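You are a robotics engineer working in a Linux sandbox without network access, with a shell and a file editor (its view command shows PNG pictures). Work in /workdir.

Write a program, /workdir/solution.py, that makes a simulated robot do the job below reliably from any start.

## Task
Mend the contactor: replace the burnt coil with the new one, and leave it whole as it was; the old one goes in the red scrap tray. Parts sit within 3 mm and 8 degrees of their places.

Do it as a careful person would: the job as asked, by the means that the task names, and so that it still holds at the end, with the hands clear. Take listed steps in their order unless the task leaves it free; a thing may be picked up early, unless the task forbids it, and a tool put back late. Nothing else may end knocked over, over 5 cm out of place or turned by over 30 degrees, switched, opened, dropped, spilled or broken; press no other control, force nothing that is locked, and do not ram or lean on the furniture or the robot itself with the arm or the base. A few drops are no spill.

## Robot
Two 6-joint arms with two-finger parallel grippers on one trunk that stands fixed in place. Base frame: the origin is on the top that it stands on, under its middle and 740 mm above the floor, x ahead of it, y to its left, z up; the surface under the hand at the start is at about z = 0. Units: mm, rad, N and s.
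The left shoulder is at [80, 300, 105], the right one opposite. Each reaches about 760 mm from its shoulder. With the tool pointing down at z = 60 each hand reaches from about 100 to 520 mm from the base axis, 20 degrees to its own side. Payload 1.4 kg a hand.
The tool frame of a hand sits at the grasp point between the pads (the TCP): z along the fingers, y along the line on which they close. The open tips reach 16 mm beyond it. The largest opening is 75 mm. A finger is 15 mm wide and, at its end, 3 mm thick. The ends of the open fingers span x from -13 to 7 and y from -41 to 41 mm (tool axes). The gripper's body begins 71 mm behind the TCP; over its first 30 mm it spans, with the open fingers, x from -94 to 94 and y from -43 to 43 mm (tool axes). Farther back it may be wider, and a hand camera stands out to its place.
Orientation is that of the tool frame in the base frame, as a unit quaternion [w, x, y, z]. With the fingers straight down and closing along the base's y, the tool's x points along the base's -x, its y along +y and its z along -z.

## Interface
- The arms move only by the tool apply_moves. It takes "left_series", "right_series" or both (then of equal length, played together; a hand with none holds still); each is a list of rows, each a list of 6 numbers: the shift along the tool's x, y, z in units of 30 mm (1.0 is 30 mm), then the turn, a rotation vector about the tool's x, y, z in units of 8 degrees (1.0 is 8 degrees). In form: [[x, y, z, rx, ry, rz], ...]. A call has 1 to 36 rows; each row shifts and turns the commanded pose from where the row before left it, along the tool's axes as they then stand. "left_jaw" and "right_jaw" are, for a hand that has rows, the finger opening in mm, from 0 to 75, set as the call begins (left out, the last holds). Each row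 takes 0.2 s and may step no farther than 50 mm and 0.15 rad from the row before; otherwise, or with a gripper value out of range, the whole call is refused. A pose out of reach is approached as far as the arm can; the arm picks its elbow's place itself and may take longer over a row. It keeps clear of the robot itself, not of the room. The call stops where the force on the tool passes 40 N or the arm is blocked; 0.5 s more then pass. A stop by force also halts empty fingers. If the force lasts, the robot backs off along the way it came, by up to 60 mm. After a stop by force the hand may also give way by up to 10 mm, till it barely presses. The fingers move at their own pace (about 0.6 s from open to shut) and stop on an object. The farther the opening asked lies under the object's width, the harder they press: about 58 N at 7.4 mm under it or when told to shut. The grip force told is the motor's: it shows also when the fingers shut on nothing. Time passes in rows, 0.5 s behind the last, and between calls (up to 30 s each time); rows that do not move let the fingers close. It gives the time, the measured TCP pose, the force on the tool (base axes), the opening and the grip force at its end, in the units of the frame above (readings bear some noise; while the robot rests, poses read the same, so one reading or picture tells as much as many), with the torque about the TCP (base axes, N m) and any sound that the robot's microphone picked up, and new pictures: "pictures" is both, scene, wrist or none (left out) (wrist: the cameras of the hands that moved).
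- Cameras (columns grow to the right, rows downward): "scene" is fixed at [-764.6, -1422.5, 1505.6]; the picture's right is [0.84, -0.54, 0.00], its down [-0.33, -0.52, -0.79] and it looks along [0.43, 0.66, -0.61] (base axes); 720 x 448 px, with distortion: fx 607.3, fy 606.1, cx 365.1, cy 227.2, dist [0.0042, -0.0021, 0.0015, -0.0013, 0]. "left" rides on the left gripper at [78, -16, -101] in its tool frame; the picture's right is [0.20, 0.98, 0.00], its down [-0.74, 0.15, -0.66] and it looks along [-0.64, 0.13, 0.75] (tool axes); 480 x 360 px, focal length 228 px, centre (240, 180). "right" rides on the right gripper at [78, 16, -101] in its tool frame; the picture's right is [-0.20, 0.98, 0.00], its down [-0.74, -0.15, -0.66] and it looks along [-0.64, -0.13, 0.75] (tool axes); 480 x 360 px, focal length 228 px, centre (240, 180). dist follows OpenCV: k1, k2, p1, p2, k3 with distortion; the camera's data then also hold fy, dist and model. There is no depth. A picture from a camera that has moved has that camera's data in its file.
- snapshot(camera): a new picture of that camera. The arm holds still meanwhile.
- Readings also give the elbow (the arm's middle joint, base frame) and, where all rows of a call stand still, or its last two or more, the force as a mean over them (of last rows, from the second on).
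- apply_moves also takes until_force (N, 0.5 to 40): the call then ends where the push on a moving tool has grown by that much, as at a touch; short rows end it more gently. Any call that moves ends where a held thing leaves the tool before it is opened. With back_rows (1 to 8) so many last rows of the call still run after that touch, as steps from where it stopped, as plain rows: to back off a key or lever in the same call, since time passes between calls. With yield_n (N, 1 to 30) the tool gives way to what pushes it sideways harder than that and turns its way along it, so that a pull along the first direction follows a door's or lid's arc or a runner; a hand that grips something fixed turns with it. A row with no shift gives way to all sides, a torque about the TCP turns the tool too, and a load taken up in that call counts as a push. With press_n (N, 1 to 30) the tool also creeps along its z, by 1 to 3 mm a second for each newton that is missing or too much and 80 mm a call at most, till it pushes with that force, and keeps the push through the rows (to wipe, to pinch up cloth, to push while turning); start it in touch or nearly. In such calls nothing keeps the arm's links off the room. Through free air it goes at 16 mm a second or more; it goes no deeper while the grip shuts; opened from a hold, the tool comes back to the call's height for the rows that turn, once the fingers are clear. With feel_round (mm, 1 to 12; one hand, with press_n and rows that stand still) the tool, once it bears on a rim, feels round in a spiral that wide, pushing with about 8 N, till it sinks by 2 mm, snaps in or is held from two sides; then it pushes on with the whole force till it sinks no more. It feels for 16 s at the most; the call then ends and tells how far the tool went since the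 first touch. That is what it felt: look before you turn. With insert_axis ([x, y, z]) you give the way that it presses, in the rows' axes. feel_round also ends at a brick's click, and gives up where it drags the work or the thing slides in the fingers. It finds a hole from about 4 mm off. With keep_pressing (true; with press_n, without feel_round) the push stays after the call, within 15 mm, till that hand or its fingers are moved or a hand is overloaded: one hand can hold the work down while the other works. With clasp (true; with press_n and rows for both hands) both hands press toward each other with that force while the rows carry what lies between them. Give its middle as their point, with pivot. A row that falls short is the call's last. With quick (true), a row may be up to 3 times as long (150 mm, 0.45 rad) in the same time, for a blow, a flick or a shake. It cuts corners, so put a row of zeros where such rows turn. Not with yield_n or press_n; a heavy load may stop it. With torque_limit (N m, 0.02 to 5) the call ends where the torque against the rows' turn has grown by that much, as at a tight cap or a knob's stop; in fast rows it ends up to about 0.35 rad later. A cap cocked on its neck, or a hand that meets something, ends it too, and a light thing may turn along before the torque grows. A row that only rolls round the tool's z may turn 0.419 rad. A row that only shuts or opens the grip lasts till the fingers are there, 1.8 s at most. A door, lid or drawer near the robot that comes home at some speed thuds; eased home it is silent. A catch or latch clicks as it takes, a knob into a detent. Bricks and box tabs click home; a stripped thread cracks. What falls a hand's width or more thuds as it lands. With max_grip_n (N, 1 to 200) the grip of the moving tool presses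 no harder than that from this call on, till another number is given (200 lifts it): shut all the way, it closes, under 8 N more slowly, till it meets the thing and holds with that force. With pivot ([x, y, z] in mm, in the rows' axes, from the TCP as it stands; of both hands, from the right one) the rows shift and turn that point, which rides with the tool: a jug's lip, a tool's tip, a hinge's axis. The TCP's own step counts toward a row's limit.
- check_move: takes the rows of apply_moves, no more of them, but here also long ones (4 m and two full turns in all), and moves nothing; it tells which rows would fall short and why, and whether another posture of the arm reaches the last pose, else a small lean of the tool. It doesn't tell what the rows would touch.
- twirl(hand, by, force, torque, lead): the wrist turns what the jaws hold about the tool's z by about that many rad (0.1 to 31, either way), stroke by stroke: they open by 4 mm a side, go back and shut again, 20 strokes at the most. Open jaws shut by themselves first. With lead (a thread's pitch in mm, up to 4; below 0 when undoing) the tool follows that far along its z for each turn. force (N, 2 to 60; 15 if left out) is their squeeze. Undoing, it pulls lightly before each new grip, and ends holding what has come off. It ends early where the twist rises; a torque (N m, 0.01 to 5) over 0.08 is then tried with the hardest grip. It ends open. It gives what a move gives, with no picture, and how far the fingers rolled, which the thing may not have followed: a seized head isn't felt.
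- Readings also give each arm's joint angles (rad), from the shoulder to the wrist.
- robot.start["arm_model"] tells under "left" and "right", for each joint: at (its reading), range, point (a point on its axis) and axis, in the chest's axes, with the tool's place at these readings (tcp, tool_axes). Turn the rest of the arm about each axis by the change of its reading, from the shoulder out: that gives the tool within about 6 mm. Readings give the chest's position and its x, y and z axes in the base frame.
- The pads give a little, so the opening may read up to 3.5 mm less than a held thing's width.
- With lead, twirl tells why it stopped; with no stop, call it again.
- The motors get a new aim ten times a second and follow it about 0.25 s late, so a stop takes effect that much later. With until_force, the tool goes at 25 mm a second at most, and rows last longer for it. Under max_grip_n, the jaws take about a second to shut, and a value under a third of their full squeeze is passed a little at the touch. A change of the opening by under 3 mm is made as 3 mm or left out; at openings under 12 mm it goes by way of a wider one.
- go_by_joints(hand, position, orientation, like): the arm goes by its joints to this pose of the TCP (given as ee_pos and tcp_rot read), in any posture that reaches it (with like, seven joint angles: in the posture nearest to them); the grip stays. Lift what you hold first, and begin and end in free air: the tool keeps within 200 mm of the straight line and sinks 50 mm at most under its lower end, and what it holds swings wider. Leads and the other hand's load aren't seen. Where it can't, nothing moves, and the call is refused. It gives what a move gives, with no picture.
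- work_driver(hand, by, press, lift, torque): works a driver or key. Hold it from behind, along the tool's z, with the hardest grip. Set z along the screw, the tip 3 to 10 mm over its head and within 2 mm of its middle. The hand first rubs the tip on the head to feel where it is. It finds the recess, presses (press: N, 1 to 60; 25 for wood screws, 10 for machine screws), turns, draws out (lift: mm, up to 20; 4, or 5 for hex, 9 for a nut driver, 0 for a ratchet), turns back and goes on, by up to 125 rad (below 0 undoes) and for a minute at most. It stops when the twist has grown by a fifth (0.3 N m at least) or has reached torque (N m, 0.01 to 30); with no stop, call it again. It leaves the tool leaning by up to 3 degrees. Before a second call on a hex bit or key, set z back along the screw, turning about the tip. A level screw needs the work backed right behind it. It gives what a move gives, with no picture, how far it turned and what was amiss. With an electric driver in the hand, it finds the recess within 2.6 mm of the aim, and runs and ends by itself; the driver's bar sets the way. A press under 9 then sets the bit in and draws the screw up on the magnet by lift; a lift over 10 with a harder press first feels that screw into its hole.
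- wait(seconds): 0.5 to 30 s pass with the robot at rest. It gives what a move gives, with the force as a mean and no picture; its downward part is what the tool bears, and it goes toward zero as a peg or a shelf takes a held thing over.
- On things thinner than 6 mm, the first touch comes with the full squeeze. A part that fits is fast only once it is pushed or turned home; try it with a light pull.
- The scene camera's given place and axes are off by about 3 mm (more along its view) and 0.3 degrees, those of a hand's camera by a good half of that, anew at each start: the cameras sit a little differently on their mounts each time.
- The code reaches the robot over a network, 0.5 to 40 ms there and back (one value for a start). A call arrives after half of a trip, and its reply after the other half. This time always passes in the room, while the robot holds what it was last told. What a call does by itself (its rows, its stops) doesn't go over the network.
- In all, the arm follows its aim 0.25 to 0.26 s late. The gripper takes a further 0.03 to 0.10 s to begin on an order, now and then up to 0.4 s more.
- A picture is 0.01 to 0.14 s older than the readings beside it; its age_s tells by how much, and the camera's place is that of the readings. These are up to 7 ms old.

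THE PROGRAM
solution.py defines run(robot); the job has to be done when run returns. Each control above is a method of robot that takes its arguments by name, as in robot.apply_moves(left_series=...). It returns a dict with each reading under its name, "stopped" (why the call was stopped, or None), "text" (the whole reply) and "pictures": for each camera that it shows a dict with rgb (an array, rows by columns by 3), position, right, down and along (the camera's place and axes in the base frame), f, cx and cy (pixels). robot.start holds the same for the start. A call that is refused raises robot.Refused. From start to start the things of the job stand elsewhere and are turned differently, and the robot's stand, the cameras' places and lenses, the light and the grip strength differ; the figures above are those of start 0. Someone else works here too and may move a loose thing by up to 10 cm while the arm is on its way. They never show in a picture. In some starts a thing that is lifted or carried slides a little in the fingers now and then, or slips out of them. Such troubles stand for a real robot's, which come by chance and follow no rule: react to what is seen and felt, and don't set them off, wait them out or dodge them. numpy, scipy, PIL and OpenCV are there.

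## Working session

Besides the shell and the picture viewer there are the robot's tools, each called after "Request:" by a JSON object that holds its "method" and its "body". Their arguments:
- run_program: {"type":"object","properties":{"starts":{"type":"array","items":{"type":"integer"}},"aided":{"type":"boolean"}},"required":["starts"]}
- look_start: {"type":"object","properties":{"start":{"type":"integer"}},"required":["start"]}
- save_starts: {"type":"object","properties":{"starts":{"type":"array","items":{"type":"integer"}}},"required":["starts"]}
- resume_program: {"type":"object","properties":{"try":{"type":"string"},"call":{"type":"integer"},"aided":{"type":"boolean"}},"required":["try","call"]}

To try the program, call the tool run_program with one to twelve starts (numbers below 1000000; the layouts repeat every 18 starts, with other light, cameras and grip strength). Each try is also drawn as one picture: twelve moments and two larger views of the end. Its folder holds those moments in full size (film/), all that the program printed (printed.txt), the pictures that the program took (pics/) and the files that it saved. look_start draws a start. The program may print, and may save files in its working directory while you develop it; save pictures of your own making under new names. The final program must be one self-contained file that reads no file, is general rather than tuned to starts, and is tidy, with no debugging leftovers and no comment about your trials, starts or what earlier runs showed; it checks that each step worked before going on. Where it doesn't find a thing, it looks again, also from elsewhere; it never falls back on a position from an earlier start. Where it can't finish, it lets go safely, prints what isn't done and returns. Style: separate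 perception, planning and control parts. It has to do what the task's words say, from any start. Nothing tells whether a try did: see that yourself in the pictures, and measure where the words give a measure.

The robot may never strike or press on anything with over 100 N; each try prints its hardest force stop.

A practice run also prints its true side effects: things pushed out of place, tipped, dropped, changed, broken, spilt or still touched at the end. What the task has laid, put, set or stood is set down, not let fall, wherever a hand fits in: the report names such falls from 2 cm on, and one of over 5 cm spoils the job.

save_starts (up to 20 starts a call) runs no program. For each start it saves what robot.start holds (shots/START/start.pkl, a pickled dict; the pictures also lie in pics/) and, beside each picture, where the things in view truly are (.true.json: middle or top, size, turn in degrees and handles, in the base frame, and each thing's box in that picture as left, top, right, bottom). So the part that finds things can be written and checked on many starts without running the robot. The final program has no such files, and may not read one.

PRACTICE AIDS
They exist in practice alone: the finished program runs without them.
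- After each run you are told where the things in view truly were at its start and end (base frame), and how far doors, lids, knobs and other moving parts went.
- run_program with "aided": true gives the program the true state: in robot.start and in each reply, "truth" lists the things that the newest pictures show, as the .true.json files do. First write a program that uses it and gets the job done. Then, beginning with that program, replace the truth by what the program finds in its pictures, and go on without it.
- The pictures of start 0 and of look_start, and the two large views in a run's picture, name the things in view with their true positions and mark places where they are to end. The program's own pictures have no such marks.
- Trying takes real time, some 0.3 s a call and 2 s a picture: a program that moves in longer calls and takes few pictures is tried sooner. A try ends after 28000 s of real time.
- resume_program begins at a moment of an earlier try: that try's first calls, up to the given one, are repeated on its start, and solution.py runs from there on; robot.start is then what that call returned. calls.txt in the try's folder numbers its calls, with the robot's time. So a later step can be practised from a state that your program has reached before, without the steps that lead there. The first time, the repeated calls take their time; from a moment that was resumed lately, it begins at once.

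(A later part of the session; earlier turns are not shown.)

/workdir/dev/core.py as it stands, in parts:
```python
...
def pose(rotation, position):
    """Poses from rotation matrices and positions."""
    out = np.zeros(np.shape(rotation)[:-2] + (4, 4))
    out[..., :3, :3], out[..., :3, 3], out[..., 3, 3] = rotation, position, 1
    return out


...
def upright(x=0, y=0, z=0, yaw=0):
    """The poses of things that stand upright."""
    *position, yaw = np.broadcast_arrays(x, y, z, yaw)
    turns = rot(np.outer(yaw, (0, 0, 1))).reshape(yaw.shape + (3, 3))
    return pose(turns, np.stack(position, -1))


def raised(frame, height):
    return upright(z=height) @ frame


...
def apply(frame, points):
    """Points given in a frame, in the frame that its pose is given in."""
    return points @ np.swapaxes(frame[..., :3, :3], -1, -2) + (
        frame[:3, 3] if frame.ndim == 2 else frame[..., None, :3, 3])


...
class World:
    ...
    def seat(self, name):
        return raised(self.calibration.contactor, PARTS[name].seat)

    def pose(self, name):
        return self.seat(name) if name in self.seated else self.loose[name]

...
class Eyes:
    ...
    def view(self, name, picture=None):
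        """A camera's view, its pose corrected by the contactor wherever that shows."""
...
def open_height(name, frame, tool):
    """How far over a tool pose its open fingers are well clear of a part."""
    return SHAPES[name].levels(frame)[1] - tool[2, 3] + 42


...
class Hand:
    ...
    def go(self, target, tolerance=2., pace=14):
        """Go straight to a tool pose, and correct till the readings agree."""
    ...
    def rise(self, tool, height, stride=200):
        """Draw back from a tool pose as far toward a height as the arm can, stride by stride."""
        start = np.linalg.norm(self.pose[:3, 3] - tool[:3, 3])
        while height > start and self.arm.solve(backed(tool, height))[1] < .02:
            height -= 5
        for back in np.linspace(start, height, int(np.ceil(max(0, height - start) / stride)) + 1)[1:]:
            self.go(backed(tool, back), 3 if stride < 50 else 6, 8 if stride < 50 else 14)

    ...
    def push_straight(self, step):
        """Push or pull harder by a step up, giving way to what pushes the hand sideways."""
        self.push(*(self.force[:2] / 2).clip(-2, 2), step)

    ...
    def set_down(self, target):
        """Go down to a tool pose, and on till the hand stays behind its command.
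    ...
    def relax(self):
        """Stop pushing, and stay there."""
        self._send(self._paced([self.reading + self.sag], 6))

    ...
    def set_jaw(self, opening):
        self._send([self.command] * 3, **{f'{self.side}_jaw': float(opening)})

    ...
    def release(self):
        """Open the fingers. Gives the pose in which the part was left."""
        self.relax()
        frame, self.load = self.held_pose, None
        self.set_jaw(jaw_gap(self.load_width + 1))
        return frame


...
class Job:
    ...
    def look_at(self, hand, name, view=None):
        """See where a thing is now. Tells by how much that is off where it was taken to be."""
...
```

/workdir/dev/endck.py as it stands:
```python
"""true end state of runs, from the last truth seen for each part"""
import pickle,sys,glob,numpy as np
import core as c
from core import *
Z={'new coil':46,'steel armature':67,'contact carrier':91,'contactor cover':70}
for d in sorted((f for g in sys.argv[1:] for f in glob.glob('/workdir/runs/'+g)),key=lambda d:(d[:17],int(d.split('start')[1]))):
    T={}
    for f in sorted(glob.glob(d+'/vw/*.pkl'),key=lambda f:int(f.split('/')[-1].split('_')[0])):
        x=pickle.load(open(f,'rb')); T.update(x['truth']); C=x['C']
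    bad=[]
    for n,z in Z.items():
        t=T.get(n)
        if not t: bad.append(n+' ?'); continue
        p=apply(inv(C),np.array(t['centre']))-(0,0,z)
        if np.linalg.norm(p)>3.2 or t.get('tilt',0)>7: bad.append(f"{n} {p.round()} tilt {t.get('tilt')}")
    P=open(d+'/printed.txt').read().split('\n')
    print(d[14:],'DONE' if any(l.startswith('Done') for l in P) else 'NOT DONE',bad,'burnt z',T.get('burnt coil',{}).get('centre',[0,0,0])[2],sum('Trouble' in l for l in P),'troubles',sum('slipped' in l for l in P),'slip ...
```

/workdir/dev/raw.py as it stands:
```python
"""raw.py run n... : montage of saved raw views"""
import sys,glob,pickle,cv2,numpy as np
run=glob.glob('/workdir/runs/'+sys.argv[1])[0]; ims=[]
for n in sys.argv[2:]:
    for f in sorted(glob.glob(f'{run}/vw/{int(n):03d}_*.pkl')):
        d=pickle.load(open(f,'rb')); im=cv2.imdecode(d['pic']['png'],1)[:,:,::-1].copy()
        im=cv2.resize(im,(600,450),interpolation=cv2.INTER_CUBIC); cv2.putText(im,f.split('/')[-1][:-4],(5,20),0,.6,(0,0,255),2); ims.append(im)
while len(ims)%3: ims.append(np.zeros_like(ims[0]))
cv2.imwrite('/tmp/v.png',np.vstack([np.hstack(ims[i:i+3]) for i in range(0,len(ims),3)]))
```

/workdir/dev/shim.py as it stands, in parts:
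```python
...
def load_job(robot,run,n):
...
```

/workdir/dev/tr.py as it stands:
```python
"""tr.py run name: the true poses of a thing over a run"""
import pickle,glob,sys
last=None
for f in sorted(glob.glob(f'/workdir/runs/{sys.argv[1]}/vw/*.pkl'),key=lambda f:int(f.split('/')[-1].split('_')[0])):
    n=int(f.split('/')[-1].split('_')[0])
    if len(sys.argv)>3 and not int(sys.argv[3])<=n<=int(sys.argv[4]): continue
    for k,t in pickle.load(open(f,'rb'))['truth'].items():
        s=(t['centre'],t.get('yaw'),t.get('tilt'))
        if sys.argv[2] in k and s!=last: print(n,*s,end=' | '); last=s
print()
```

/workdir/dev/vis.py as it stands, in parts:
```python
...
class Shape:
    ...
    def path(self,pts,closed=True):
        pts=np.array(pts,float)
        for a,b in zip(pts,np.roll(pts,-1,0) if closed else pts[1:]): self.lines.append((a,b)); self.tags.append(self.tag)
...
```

```bash
cd /workdir/runs; for d in 02[4-8]_start*; do p=$(grep -B1 -E "HEARD.*pop" $d/log.txt | head -1 | sed -E 's/ +/ /g; s/.*F\[/F[/' | cut -c1-22); s=$(grep -B1 -E "HEARD.*(snap|click)" $d/log.txt | tail -2 | sed -E 's/ +/ /g; s/.*F\[/F[/; s/\].*/]/' | tr '\n' ' '); echo "$d $p | $s"; done | awk '{print}' | cut -c1-110; sh ../dev/lg 028_start76 18 28 140
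```

```text
024_start1 F[ -0.9 4.1 -11.5] w57 | F[-3. 0.5 10.9] F[-2.7 -3.1 12.5] 
024_start11 F[ 0. 0.7 -12.1] w57.6 | F[-0.3 0.5 9.5] F[-1.4 3.9 12.2] 
024_start12 F[ 0.1 -4.6 -13.7] w57 | F[ 1. -0.9 8.8] F[ 2. 1.5 12.4] 
024_start13 F[ 0.5 3.9 -12.1] w57. | F[-2.8 1.2 16.5] F[-4.7 -2.5 16.2] 
024_start14 F[ -1.8 -0.8 -15.2] w5 | F[-1.1 -0.1 12.5] F[-1.4 -1.7 10.8] 
024_start16 F[ -1.2 -2.4 -13.4] w5 | F[ 0.6 -0.3 11.8] F[-0.1 4.3 13.9] 
024_start2 F[ -1.5 3.3 -12.6] w57 | F[-7.5 2.1 15.8] F[-8.9 -1.4 17.1] 
024_start3 F[ 0.3 4.2 -13.7] w57. | F[-2.6 1.1 12.9] F[-4.1 -3.5 16.4] 
024_start4 F[ 3. 5. -13.] w57.7 g | F[-4.5 0.9 14.5] F[-6.1 -3.1 16.1] 
024_start7 F[ 3.1 -6.2 -12.8] w57 | F[-2.7 -0.7 13. ] F[-1.7 2.6 14.7] 
024_start8 F[ -1.3 0.6 -11.9] w57 | [199 t 356.3] F[ 0.8 -0.9 10.9] 
024_start9 F[ -0.4 3.3 -11.1] w57 | F[-3. 0.4 10.2] F[-3.1 -3.4 13.4] 
025_start0 F[ -0.6 2.2 -13. ] w57 | F[-1.6 0.6 10.9] F[-1.2 -3.3 12.4] 
025_start10 F[ 0.4 1.7 -13.6] w57. | F[-2.5 0.2 12.8] F[-3.3 -1.2 16.5] 
025_start15 F[ 0. -2. -11.7] w57.8 | F[-0.2 -0.8 11.1] F[-0.7 2.4 15. ] 
025_start17 F[ 0.9 -2.2 -11.4] w57 | F[-1. -1.3 11.3] F[-0.8 1. 14.5] 
025_start2 F[ 0.3 1.8 -12.8] w57. | F[-2.3 -0.3 11.1] F[-1.6 -2.1 13.7] 
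025_start20 F[ -0.2 2. -13.7] w57. | F[-0.5 0.4 14.5] F[-3.4 -1.8 14.6] 
025_start25 F[ -0.1 0.3 -10.3] w57 | F[-0.8 -1.1 9.7] F[-1.4 3.3 11.7] 
025_start29 F[ -1.6 -0.6 -14.3] w5 | [254 t 485.1] F[-1.3 5.8 11.2] 
025_start32 F[ -0.3 -0.4 -14.1] w5 | F[ 0.2 -0.5 12.2] F[ 0. -1.3 13. ] 
025_start5 F[ -0.8 -1.4 -12.7] w5 | 
025_start53 F[ -1.6 -0.9 -15.3] w5 | F[-0.1 -1.4 12.8] F[-2.2 1. 15.7] 
025_start6 F[ -0.2 2.1 -15.3] w57 | F[-6.7 1.7 21.9] F[-7.4 -0.4 22.3] 
026_start19 F[ 0.8 -0.4 -12.7] w57 | F[-0.9 -0.2 11. ] F[-2.2 -1.6 10.7] 
026_start21 F[ 0.3 2.3 -11.3] w57. | F[-1.4 0.3 14.3] F[-3.3 0.5 17.3] 
026_start22 F[ 1.6 2.2 -14.1] w57. | F[-3. 2.8 15.4] F[-2.7 -1.5 16.9] 
026_start23 F[ 0.1 -2. -11.7] w57. | F[-1.5 -0.9 13.7] F[-3.3 3.7 15.7] 
026_start26 F[ -1.6 1. -12.4] w57. | 
026_start27 F[ 0. 0.6 -13.1] w57.7 | F[-0.6 -0.2 9.3] F[-0.2 -4.2 10.5] 
026_start30 F[ 0.5 -2.5 -15.7] w57 | 
026_start31 F[ 0.3 1.1 -13.1] w57. | 
026_start34 F[ 0. 0.3 -12.2] w57.8 | F[-0.8 -0.4 10.9] F[-2.2 4.8 14.8] 
026_start36 F[ -0.2 1.5 -11.7] w57 | F[-0.5 -0.7 10.2] F[-1.3 -2.1 12.9] 
026_start43 F[ 0.8 1.2 -16.7] w57. | 
026_start50 F[ -1.3 -1.1 -12.6] w5 | F[-0.7 -0.2 12.9] F[ 0. -1.3 13.5] 
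027_start54 F[ 0.7 0.3 -14.7] w57. | F[-2.2 1.2 17.9] F[-3.6 -1.6 19. ] 
027_start55 F[ 0.4 1.3 -12.5] w57. | F[-1.9 0.2 12.5] F[-1.5 -4.3 14.6] 
027_start58 F[ 1.4 1.5 -13.9] w57. | F[-2.2 -0.1 12.5] F[-2. -4.6 12. ] 
027_start59 F[ 1.2 -1.4 -15.2] w57 | F[-1.6 0.3 13.1] F[-3.5 0.3 15.7] 
027_start61 F[ 2.1 -1.2 -13.5] w57 | F[-2.1 -0.3 11.7] F[-2.4 2. 12.7] 
027_start62 F[ -0.6 0.3 -15.1] w57 | F[-2.2 -1.1 11.5] F[-2.9 -0.3 12.9] 
027_start65 F[ 0.5 -0.1 -10.4] w57 | F[-1.4 -1. 10.5] F[-3.6 1.6 15.3] 
027_start66 F[ 1.7 0. -12.6] w57.8 | 
027_start68 F[ -1.1 -1.4 -15.1] w5 | F[ 0. -1.3 16.7] F[-1.3 -1.5 18.1] 
027_start69 F[ -1.9 0.5 -13.2] w57 | F[-0.8 -0.6 11.2] F[-1.3 3.7 13.9] 
027_start70 F[ -0.6 -0.7 -15.2] w5 | F[-2.1 -1.8 12.3] F[-3.1 3.5 14.8] 
027_start71 F[ 0.6 -1.7 -15.1] w57 | F[-1.1 -2.5 13.8] F[-3.1 -1.5 14.8] 
028_start72 F[ 0.3 2.1 -15. ] w57. | F[-0.2 0.6 13.3] F[-1.4 -1.3 15.3] 
028_start73 F[ 0. 1.3 -14.2] w57.7 | F[-1.6 0.1 11.4] F[-1.6 -1.1 12.2] 
028_start74 F[ -0.5 2.2 -11.9] w57 | F[-2. 1.6 9.6] F[-3.6 -0.8 13.2] 
028_start75 F[ 1.2 1.3 -13.3] w57. | F[-1.6 0.3 10.3] F[-2.2 -0.4 13. ] 
028_start76 F[ 1.1 0.5 -13.3] w57. | 
028_start78 F[ -0.6 0.2 -13.3] w57 | F[-1.4 -0.2 11.3] F[-1.6 -2.2 12.1] 
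028_start80 F[ 0. 0.4 -13.8] w57.8 | F[-2. -1. 10.6] F[ 1.2 -2.2 14.1] 
028_start81 F[ 2. 1.8 -14.7] w57.8 | F[-3. 1.8 18.3] F[-4.9 -2.1 19.9] 
028_start83 F[ 0.7 -0.9 -10.9] w57 | F[-0.3 -1.4 13.4] F[-2.8 3.3 17.9] 
028_start84 F[ 0.9 -0.6 -15.1] w57 | F[-4.2 -0.2 12.8] F[-3.3 0.9 15.4] 
028_start86 F[ -0.6 -1.1 -12.2] w5 | F[-2.9 -3.2 14.9] F[-2. -2.4 15.4] 
028_start87 F[ -0.2 -1.5 -12.9] w5 | F[-1.3 -0.2 10.8] F[-1.7 4.4 14.5] 
[ 18] move left 4r d=[0. 0. 0.] {'left_jaw': 48.0} -> [ 242.8 -116.3 90.7] F[ 0.3 -2.6 3.2] w57.8 g54.7 
[ 18] > unsnap left
[ 19] move left 4r d=[-2.7 -1.54 -2.83] -> [ 242.6 -116.4 90.8] F[-0.2 -1.3 -1.1] w57.8 g54.4 
[ 20] move left 4r d=[-2.53 -0.9 -3.04] -> [ 242.7 -116.4 90.9] F[ 1.8 0.5 -3.7] w57.8 g54.6 
[ 21] move left 4r d=[-3.31 0.02 -2.44] -> [ 242.7 -116.4 90.9] F[ 1.7 2.4 -7.5] w57.8 g54.4 
[ 22] move left 4r d=[-3.29 0.97 -2.53] -> [ 243.4 -115.8 91.2] F[ 1.7 2.5 -8.8] w57.8 g54.1 
[ 23] move left 4r d=[-3.29 1.02 -2.53] -> [ 242.9 -116. 91.3] F[ 1.4 3.2 -11.7] w57.8 g54.8 
[ 24] move left 4r d=[-3.19 1.36 -2.65] -> [ 242.9 -115.7 91.4] F[ 1.3 4.8 -12.5] w57.8 g54.2 
[ 25] move left 4r d=[-3.16 1.76 -2.71] -> [ 243.6 -114.8 91.6] F[ 2.6 1. -13.3] w57.8 g53.9 
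[ 26] move left 4r d=[-3.61 0.28 -2.19] -> [ 243.9 -114.7 91.9] F[ 1.1 0.5 -13.3] w57.8 g54.2 
[ 27] move left 4r d=[-3.04 0.01 -2.67] -> [ 243.2 -112.1 111.3] F[-0.2 -1.1 -2.3] w57.8 g54.5 HEARD pop 
[ 27] > rise 98.52 25
[ 28] move left 8r d=[ -2.09 -6.05 -11.22] -> [ 239.6 -113.3 125.8] F[ 0.8 -0.4 -2. ] w57.8 g53.9 
```

```bash
cd /workdir/dev; ls ../runs/028_start76 | head -20; for n in cover carrier armature "new coil"; do echo "== $n"; python tr.py 028_start76 "$n" 0 100 | cut -c1-200; done; python tr.py 028_start76 "new coil" 180 440 | cut -c1-3000; sed -n 800,812p ../runs/028_start76/calls.txt | cut -c1-200; cat shim.py | head -150
```

```text
calls.txt
film
film.png
log.txt
moves.pkl
ov
pics
printed.txt
solution.py
st
vw
== cover
0 [250.0, -100.0, 70.0] -90.0 0 | 37 [247.0, -97.0, 164.0] -90.0 2 | 39 [369.0, 193.0, 71.0] -121.0 2 | 50 [378.0, 192.0, 44.0] -120.0 0 | 
== carrier
9 [250.0, -100.0, 91.0] -90.0 0 | 65 [251.0, -101.0, 122.0] -90.0 1 | 67 [311.0, -248.0, 51.0] -91.0 1 | 76 [309.0, -251.0, 20.0] -91.0 0 | 
== armature
55 [250.0, -100.0, 67.0] -90.0 0 | 65 [250.0, -101.0, 67.0] -90.0 0 | 90 [250.0, -102.0, 93.0] -90.0 0 | 
== new coil
0 [272.0, 71.0, 15.0] 152.0 0 | 
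181 [272.0, 71.0, 15.0] 152.0 0 | 207 [275.0, 77.0, 15.0] 152.0 0 | 215 [267.0, 81.0, 15.0] 151.0 0 | 241 [264.0, 86.0, 40.0] 152.0 1 | 243 [226.0, 51.0, 43.0] 119.0 1 | 251 [226.0, 47.0, 15.0] 119.0 0 | 272 [225.0, 44.0, 15.0] 117.0 0 | 298 [227.0, 44.0, 15.0] 117.0 0 | 315 [227.0, 39.0, 43.0] 115.0 1 | 323 [283.0, 44.0, 19.0] 95.0 90 | 346 [285.0, 46.0, 46.0] 95.0 89 | 356 [166.0, 33.0, 19.0] 43.0 90 | 377 [165.0, 32.0, 51.0] 42.0 91 | 379 [254.0, 47.0, 45.0] -61.0 28 | 387 [261.0, 52.0, 15.0] -62.0 0 | 408 [259.0, 46.0, 41.0] -64.0 2 | 410 [257.0, -101.0, 97.0] -91.0 2 | 412 [250.0, -101.0, 95.0] -91.0 1 | 415 [250.0, -100.0, 71.0] -91.0 1 | 420 [250.0, -100.0, 46.0] -91.0 0 | 424 [251.0, -100.0, 46.0] -90.0 0 | 
800 1849.8 s apply_moves
801 1849.8 s snapshot
802 1852.3 s apply_moves
803 1852.4 s snapshot
804 1855.4 s apply_moves
805 1857.2 s apply_moves
806 1858.5 s apply_moves
807 1859.9 s apply_moves
808 1860.0 s snapshot
809 1863.2 s apply_moves
810 1864.6 s apply_moves
811 1866.0 s apply_moves
812 1867.3 s apply_moves
"""development wrapper: logs calls, estimates against the truth, and overlays"""
import sys,time,pickle,traceback,os,functools
sys.path.insert(0,'/workdir/dev')
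import numpy as np, cv2
import core as c, show
np.set_printoptions(precision=2,suppress=True,linewidth=200)
NAMES={'cover':'contactor cover','armature':'steel armature','scrap tray':'red scrap tray','leaflet':'contactor leaflet'}
class S: C=None; log=None; n=0; t=0; truth={}; pic=0; job=None; depth=0; draw=True
def log(*a):
    print(f'[{S.n:3d} t{S.t:6.1f}]','  '*S.depth,*a,file=S.log,flush=True)
def save_state():
    j=S.job
    if j is None: return
    os.makedirs('st',exist_ok=True)
    pickle.dump((j.world,{k:{a:b for a,b in vars(h).items() if a!='robot'} for k,h in j.hands.items()}),open(f'st/{S.n}.pkl','wb'))
def load_job(robot,run,n):
    S.log=open('log.txt','w'); install(); S.n=n; robot=Robot(robot)
    world,hands=pickle.load(open(f'/workdir/runs/{run}/st/{n}.pkl','rb'))
    j=c.Job.__new__(c.Job); j.robot,j.world,j.hands=robot,world,{}
    for k,d in hands.items():
        h=c.Hand.__new__(c.Hand); h.gripped_at=d['load_pose']; vars(h).update(d); h.robot=robot; j.hands[k]=h
    j.eyes=c.Eyes(robot,world,j.hands); j.planner=c.Planner(world,j.hands); S.job=j
    j.handled,j.stuck,j.unchecked,j.put_off=None,False,False,set()
    for k,val in vars(c.World()).items():
        if not hasattr(world,k): setattr(world,k,val)
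    return j
class Robot:
    def __init__(s,r):
        s.r=r; s.start=r.start; s.Refused=r.Refused; s.note(r.start)
    def note(s,rep):
        if 'time' in rep: S.t=rep['time']
        for t in rep.get('truth') or []:
            if 'centre' in t: S.truth[t['name']]=(S.n,t)
            if 'centre' in t and S.C is None and t['name']=='contactor cover' and abs(t['centre'][2]-70)<1: S.C=c.upright(*t['centre'][:2],0,np.radians(t['yaw']+90))
    def __getattr__(s,name):
        f=getattr(s.r,name)
        def g(**k):
            save_state(); S.n+=1
            try: rep=f(**k)
            except s.r.Refused as e:
                log('REFUSED',name,e); raise
            s.note(rep)
            if name=='apply_moves':
                h='left' if 'left_series' in k else 'right'; rows=np.array(k[h+'_series'])
                opts={a:b for a,b in k.items() if 'series' not in a}
                log(f'move {h} {len(rows)}r d={rows[:,:3].sum(0)*30} {opts or ""} -> {np.array(rep[h+"_ee_pos"])} F{np.array(rep[h+"_force"])} w{rep[h+"_grip_width"]} g{rep[h+"_finger_force"]}',
                    ('HEARD '+str(rep['heard'])) if rep.get('heard') else '', ('STOP '+str(rep['stopped'])) if rep['stopped'] else '', 'REACH' if 'out of reach' in rep['text'] else '')
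            elif name=='check_move':
                if 'short' in rep['text']: log('check',rep['text'][:300])
            elif name=='snapshot':
                cam=k['camera']; S.pic=S.n
                log('snapshot',cam)
            else: log(name,k,rep.get('text','')[:200])
            return rep
        return g
def err(name,T):
    t=S.truth.get(NAMES.get(name,name))
    if not t or t[0]<S.pic: return ''
    t=t[1]; true=np.array(t['centre']); yaw=t['yaw']
    if S.C is not None and S.job is not None and S.job.world.contactor_found:
        T=c.inv(S.job.world.calibration.contactor)@T; true=c.apply(c.inv(S.C),true); yaw-=np.degrees(c.heading(S.C))
    ctr=c.apply(T,c.SHAPES[name].centre)
    dy=(np.degrees(c.heading(T))-yaw-90+45)%90-45
    return f'ERR {(ctr-true).round(1)} yaw {dy:.1f}'
def desc(T):
    return f'{T[:3,3]} yaw {np.degrees(c.heading(T)):.1f} tilt {np.degrees(np.arccos(min(1,abs(T[2,2])))):.1f}'
def overlay(tag,view,items):
    if not S.draw: return
    os.makedirs('ov',exist_ok=True)
    cv2.imwrite(f'ov/{S.n:03d}_{tag.replace(" ","_")}.jpg',show.draw(view,items,2),[cv2.IMWRITE_JPEG_QUALITY,88])
def hook(cls,name,after=None,before=False):
    f=getattr(cls,name)
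    @functools.wraps(f)
    def g(self,*a,**k):
        if before:
            log('>',name,*[x for x in a if isinstance(x,(str,int,float))],*[x.side for x in a if isinstance(x,c.Hand)]); S.depth+=1
        try: r=f(self,*a,**k)
        except c.Trouble as e:
            if before and not getattr(e,'logged',0): log('TROUBLE',repr(e)); e.logged=1
            raise
        finally:
            if before: S.depth-=1
        if after: after(self,r,*a,**k)
        return r
    setattr(cls,name,g)
def install():
    exec(open('/workdir/dev/hooks.py').read(),globals())
def run(robot):
    S.log=open('log.txt','w'); install(); t0=time.process_time()
    try: c.run(Robot(robot))
    except Exception:
        tb=traceback.format_exc(); log(tb); print(tb.strip().split('\n')[-1])
    print(f'calls {S.n} time {S.t:.0f} cpu {time.process_time()-t0:.0f}')
```

```bash
cd /workdir; cp dev/core.py dev/core_028.py; mv dev/drops.json dev/drops_off.json; cat > solution.py <<'E'
import sys; sys.path.insert(0,'/workdir/dev')
import shim, core as c, numpy as np
def run(robot):
    j = shim.load_job(robot,'028_start76',808)
    hand=j.hands['left']
    frame=hand.release()
    j.world.seated += ('cover',)
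    hand.rise(hand.pose, c.open_height('cover',frame,hand.pose))
    try: j.look_at(hand,'cover')
    except c.Trouble as e: print(e)
    top=c.apply(j.world.seat('cover'),np.array([0,0,88.1]))
    tool=c.pose(hand.pose[:3,:3],top)@c.upright(-5,0,-16)
    hand.set_jaw(30)
    hand.go(c.raised(tool,15),1.5)
    j.eyes.view('left')
    hand.heard=''
    hand.set_down(tool)
    j.eyes.view('left')
    for _ in range(26):
        hand.push_straight(-4)
        if hand.heard or np.linalg.norm(hand.force)>36: break
    print(hand.heard,hand.force)
    j.eyes.view('left'); j.eyes.view('scene')
    hand.relax()
    hand.rise(hand.pose,40)
    j.eyes.view('left')
E
cd dev; python endck.py '02[6-8]_start*' | cut -c1-220
```

```text
026_start19 DONE [] burnt z 18.0 3 troubles 3 slips
026_start21 DONE [] burnt z 18.0 0 troubles 0 slips
026_start22 NOT DONE [] burnt z 18.0 9 troubles 2 slips
026_start23 DONE [] burnt z 18.0 4 troubles 2 slips
026_start26 NOT DONE ['new coil [-57. 131. -31.] tilt 0', 'contactor cover [ -24. -212.  -26.] tilt 180'] burnt z 46.0 16 troubles 1 slips
026_start27 DONE ['new coil [1. 0. 0.] tilt 180', 'steel armature [-1.  1.  7.] tilt 1', 'contact carrier [-142.   33.  -71.] tilt 0', 'contactor cover [ 29. 297. -26.] tilt 0'] burnt z 18.0 1 troubles 1 slips
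026_start30 NOT DONE ['new coil [-27. 159. -31.] tilt 0', 'contactor cover [ 262. -135.  -18.] tilt 142'] burnt z 0 16 troubles 1 slips
026_start31 NOT DONE ['steel armature [-1.  0.  6.] tilt 180', 'contact carrier [-7.  6. 19.] tilt 1', 'contactor cover [-118. -153.  -26.] tilt 0'] burnt z 18.0 16 troubles 2 slips
026_start34 DONE [] burnt z 18.0 6 troubles 2 slips
026_start36 DONE [] burnt z 18.0 2 troubles 2 slips
026_start43 NOT DONE ['steel armature [1. 1. 6.] tilt 180', 'contact carrier [ 1.  1. 18.] tilt 1', 'contactor cover [ 28. 180. -26.] tilt 0'] burnt z 18.0 16 troubles 1 slips
026_start50 DONE [] burnt z 18.0 2 troubles 2 slips
027_start54 DONE [] burnt z 18.0 4 troubles 2 slips
027_start55 DONE [] burnt z 18.0 2 troubles 2 slips
027_start58 DONE [] burnt z 18.0 2 troubles 1 slips
027_start59 DONE [] burnt z 18.0 3 troubles 2 slips
027_start61 DONE [] burnt z 18.0 2 troubles 2 slips
027_start62 DONE [] burnt z 18.0 2 troubles 2 slips
027_start65 DONE [] burnt z 18.0 2 troubles 2 slips
027_start66 NOT DONE ['steel armature [  77. -151.  -55.] tilt 180', 'contact carrier [  -2. -120.  -71.] tilt 0', 'contactor cover [ 29. 301. -26.] tilt 0'] burnt z 18.0 14 troubles 1 slips
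027_start68 DONE [] burnt z 18.0 3 troubles 2 slips
027_start69 DONE [] burnt z 22.0 2 troubles 2 slips
027_start70 DONE [] burnt z 18.0 7 troubles 2 slips
027_start71 DONE [] burnt z 18.0 2 troubles 2 slips
028_start72 DONE [] burnt z 18.0 2 troubles 2 slips
028_start73 DONE [] burnt z 18.0 2 troubles 1 slips
028_start74 DONE [] burnt z 18.0 2 troubles 0 slips
028_start75 DONE [] burnt z 18.0 2 troubles 1 slips
028_start76 NOT DONE ['contactor cover [-3.  6. 98.] tilt 2'] burnt z 18.0 15 troubles 8 slips
028_start78 DONE [] burnt z 18.0 2 troubles 2 slips
028_start80 DONE ['new coil [-57. 131. -31.] tilt 0', 'steel armature [ 85. 208. -55.] tilt 0', 'contact carrier [  42. -176.  -71.] tilt 0', 'contactor cover [-127. -191.  -26.] tilt 0'] burnt z 81.0 2 troubles 2 slips
028_start81 DONE [] burnt z 18.0 0 troubles 0 slips
028_start83 DONE [] burnt z 22.0 4 troubles 3 slips
028_start84 DONE [] burnt z 18.0 2 troubles 2 slips
028_start86 DONE [] burnt z 18.0 2 troubles 2 slips
028_start87 DONE [] burnt z 18.0 5 troubles 4 slips
```

Request:
{"method": "resume_program", "body": {"try": "028_start76", "call": 808, "aided": true}}

```text
start 76: the program ran to its end; ended at 1933 s after 46 calls; force stops 0; side effects: none; picture: runs/029_start76/film.png
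truly, at the start (base frame, mm): new coil middle [272.0, 71.0, 15.0], turned 152.0 degrees; contactor cover middle [250.0, -100.0, 70.0], turned -90.0 degrees; red scrap tray top [270.0, -370.0, 3.0], turned -90.0 degrees; red scrap tray middle [270.0, -370.0, 20.0], turned -90.0 degrees; contactor leaflet middle [497.0, -126.0, 133.0], turned -89.0 degrees; parts box middle [570.0, -570.0, 25.0], turned -96.0 degrees
truly, at the end (base frame, mm): contactor cover middle [250.0, -100.0, 71.0], turned -91.0 degrees; burnt coil middle [271.0, -371.0, 18.0], turned 178.0 degrees; red scrap tray top [270.0, -370.0, 3.0], turned -90.0 degrees; red scrap tray middle [270.0, -370.0, 20.0], turned -90.0 degrees; contactor leaflet middle [497.0, -126.0, 133.0], turned -89.0 degrees; parts box middle [570.0, -570.0, 25.0], turned -96.0 degrees
 [-5.6  3.5 25.5]
```

```bash
cd /workdir/dev; ls ../runs | tail -3; sh lg 029_start76 808 900 170
```

```text
028_start86
028_start87
029_start76
[808] > release
[809] move left 6r d=[-11.3 -3.36 -12.64] -> [ 240.1 -116.9 92.3] F[ 0.6 -0.9 -0.1] w57.8 g56.2 
[810] move left 4r d=[ 0. 0. -0.] {'left_jaw': 75.0} -> [ 241.4 -117.5 94.5] F[-0.3 -0.7 -0.4] w74.8 g0.1 
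[810] > rise 75.02842119937057
[811] move left 9r d=[-52.41 -4.4 -54.85] -> [ 242.9 -117.1 178.7] F[-0.8 3.4 -2.5] w74.8 g0.1 
[812] view left a=True q=0.75 n=242 innov [ 0.35 0.64 -0.43] [-2.16 -0.56 2.66] True mah 27/165 q0=0.80
[812] sits cover True q 0.86 n 214 rel [0.74 0.18 0.53] [ 0.26 -0.67 -0.24] ERR [ 1.9 4.4 -0.4] yaw 1.7
[813] move left 4r d=[0. 0. 0.] {'left_jaw': 30.0} -> [ 242.7 -116.3 178.7] F[ 0.5 2.9 -0.7] w30.0 g0.0 
[814] move left 6r d=[12.95 3.79 -2.14] -> [ 235. -114.7 165.3] F[ 1. -2.6 0.9] w30.0 g0.0 
[815] move left 5r d=[12.43 2.6 9.46] -> [ 234.1 -114.4 160.2] F[ 0.8 1.7 -0.2] w30.0 g0.1 
[816] move left 4r d=[-2.53 -0.67 -1.09] -> [ 234.3 -112.7 158.3] F[-0.6 2.9 -1.2] w30.0 g0.0 
[817] move left 4r d=[-0.8 -3.9 0.77] -> [ 234.9 -116. 159.8] F[ 0.5 1. -0.4] w30.0 g0.0 
[818] view left a=True q=0.69 n=410 innov [ 0.18 0.15 -0.02] [-0.77 -0.3 -0.15] True mah 2/125 q0=0.70
[818] > set_down
[818] > feel_down
[819] move left 6r d=[ 1.42 1.51 -1.99] -> [ 233.7 -116.4 153.6] F[ 0.3 -2.3 0.8] w30.0 g0.0 
[820] move left 8r d=[12.37 2.96 15.94] -> [ 233.7 -115. 145. ] F[ 0.3 -0.2 1.1] w30.0 g0.0 
[821] move left 4r d=[2.71 0.33 2.92] -> [ 234.6 -115.4 143.1] F[-0.3 -1. 4.5] w30.0 g0.3 
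[822] move left 4r d=[2.71 0.33 2.92] -> [ 236.2 -115.2 142.9] F[-0.3 -0.8 5.4] w30.0 g0.6 
[823] view left a=True q=0.57 n=525 innov [ 0.05 0.87 -0.2 ] [1.31 0.68 0.18] True mah 24/101 q0=0.63
[824] move left 4r d=[ 2.84 -0.07 2.85] -> [ 236.1 -115.1 142.6] F[-1.4 -0.4 6. ] w30.0 g0.6 
[825] move left 4r d=[3.23 0.12 2.46] -> [ 237.3 -116.5 142.5] F[-0.2 -1.3 6. ] w30.0 g0.4 
[826] move left 4r d=[ 2.81 -0.32 2.91] -> [ 240. -122.4 143.1] F[ 0.6 -0.1 7. ] w29.8 g0.0 
[827] move left 4r d=[2.49 0.29 3.13] -> [ 238.6 -124.2 136.7] F[-0.8 -1.1 4.6] w29.8 g0.0 
[828] move left 4r d=[ 3.03 -0.22 2.69] -> [ 238.2 -124.5 136.4] F[-0.1 -0.5 7.7] w30.0 g0.1 
[829] move left 4r d=[2.76 0.08 2.91] -> [ 238.4 -124.4 136.1] F[-1.5 -0.4 8.8] w30.0 g0.0 
[830] move left 4r d=[3.27 0.12 2.43] -> [ 238.1 -124.6 135.8] F[-1.4 -0.5 9.7] w30.0 g0.2 
[831] move left 4r d=[3.23 0.07 2.47] -> [ 237.9 -124.9 135.6] F[-0.9 -0.1 9.6] w30.0 g0.0 
[832] move left 4r d=[3.04 0.27 2.62] -> [ 237.6 -125.4 135.1] F[-2.4 -1.1 12.2] w30.0 g0.0 
[833] move left 4r d=[ 3.61 -0.24 2.15] -> [ 237.5 -125.8 135. ] F[-2.3 0.5 12.2] w30.0 g0.7 
[834] move left 4r d=[3.54 0.56 2.13] -> [ 237.2 -125.9 134.7] F[-2.8 -0.3 14.9] w30.0 g0.1 
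[835] move left 4r d=[3.74 0.16 1.99] -> [ 237. -126. 134.6] F[-3. 1. 15.4] w30.0 g0.7 
[836] move left 4r d=[3.79 0.8 1.87] -> [ 236.7 -126.1 134.4] F[-4.4 1.2 15.6] w30.0 g0.7 
[837] move left 4r d=[4.15 0.89 1.52] -> [ 236.6 -126.2 134.2] F[-3. 2.2 16.5] w30.0 g0.0 
[838] move left 4r d=[3.76 1.4 1.82] -> [ 236.1 -126.2 134.2] F[-4. 2.1 18.7] w30.0 g0.2 
[839] move left 4r d=[4.13 1.34 1.49] -> [ 235.8 -126.3 134.2] F[-3.6 2.7 17.9] w30.0 g0.0 
[840] move left 4r d=[3.97 1.64 1.6 ] -> [ 235.6 -126.3 134.2] F[-5.2 2.2 19.1] w30.0 g0.4 
[841] move left 4r d=[4.13 1.39 1.49] -> [ 235.4 -126.4 134. ] F[-4.6 2.7 20.7] w30.0 g0.9 
[842] move left 4r d=[4.12 1.64 1.47] -> [ 235.4 -126.7 133.8] F[-4.1 3.3 20.2] w30.0 g0.1 
[843] move left 4r d=[4.11 1.94 1.44] -> [ 235. -126.9 133.8] F[-4.8 2.7 21.7] w30.0 g0.7 
[844] move left 4r d=[4.12 1.64 1.47] -> [ 234.6 -127.3 133.7] F[-4.3 3.4 22. ] w30.0 g0.1 
[845] move left 4r d=[4.11 1.99 1.44] -> [ 234. -126.8 132.4] F[-4.9 3.5 24.3] w30.0 g0.0 
[846] move left 4r d=[4.11 2.04 1.44] -> [ 233.9 -126.5 130.8] F[-4.3 3.6 23.2] w29.8 g0.0 
[847] move left 4r d=[4.1 2.09 1.43] -> [ 233.4 -126.2 128.5] F[-5.3 5. 24.8] w29.8 g0.0 
[848] move left 4r d=[4.09 2.29 1.42] -> [ 233.2 -126.1 127.4] F[-3.8 4.1 24.6] w29.8 g0.1 
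[849] move left 4r d=[4.02 2.29 1.49] -> [ 232.8 -126. 127.4] F[-5.6 3.5 25.5] w29.8 g0.0 
[850] view left a=True q=0.50 n=547 innov [ 0.75 1.73 -1.08] [ -5.49 1.16 -11.65] True mah 26/77 q0=0.55
[851] view scene a=True q=0.55 n=200 innov [ 0.49 0.91 -1.06] [-5.53 7.19 7.31] True mah 7/90 q0=0.64
[852] move left 23r d=[-99.46 -47.06 -38.88] -> [ 236.1 -125.5 139.8] F[-0.5 1.6 3.1] w30.0 g0.0 
[852] > rise 40
[853] move left 8r d=[-53.14 -6.94 -27.93] -> [ 236.4 -117.8 181.7] F[ 0.6 0.1 -1.3] w30.0 g0.0 
[854] view left a=False q=0.17 n=216 innov [0. 0. 0.] [0. 0. 0.] None
```

View /workdir/runs/029_start76/film.png

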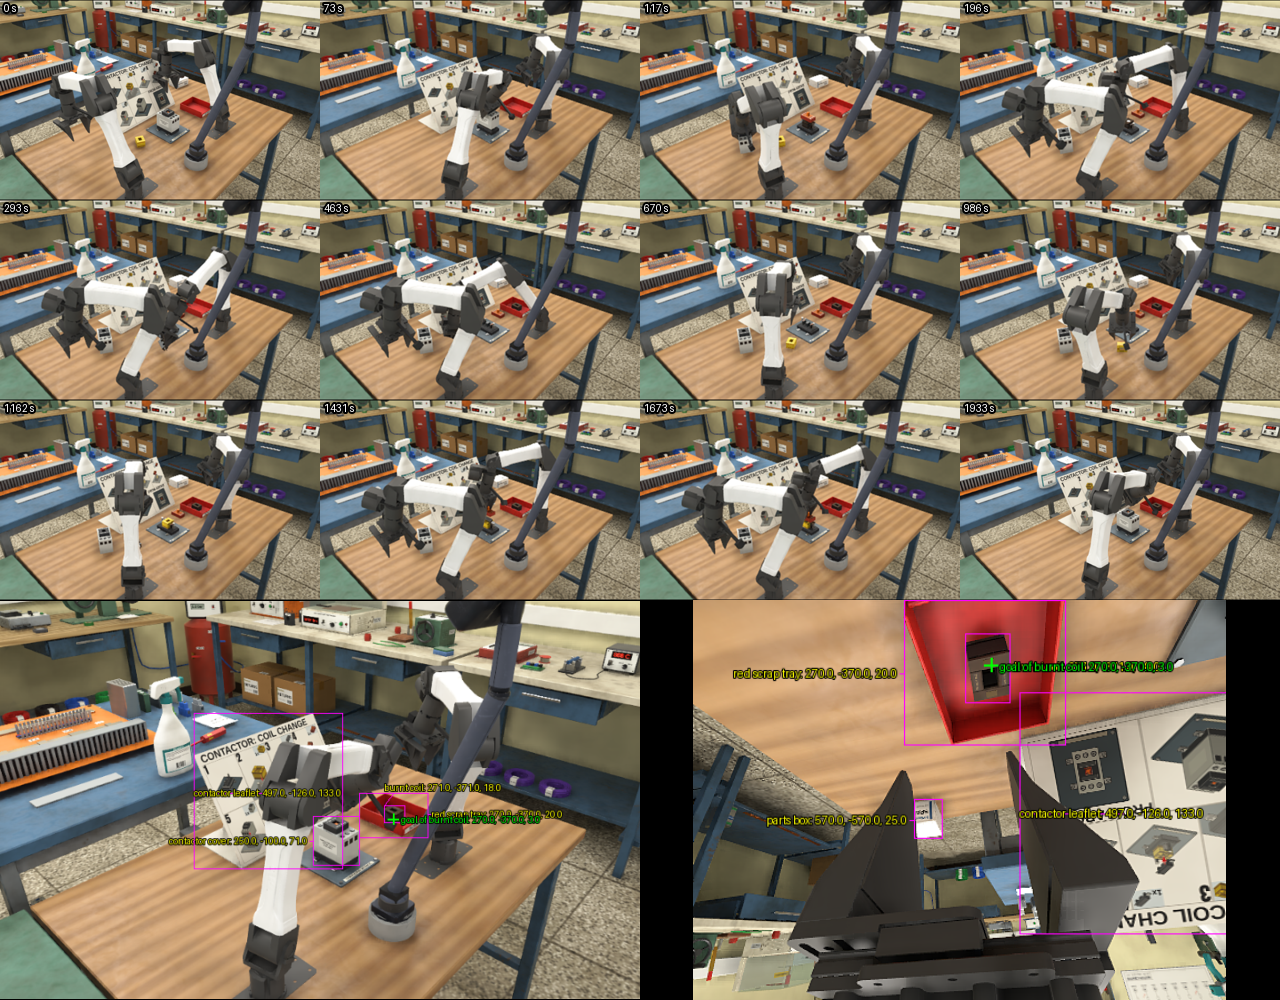

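```bash
cd /workdir/dev; python raw.py 029_start76 812 823 850 854; python tr.py 029_start76 cover; python tr.py 029_start76 carrier
```

```text
812 [250.0, -100.0, 71.0] -90.0 0 | 823 [251.0, -100.0, 71.0] -90.0 1 | 850 [252.0, -100.0, 71.0] -90.0 1 | 854 [250.0, -100.0, 71.0] -91.0 0 | 
812 [251.0, -100.0, 91.0] -90.0 0 | 
```

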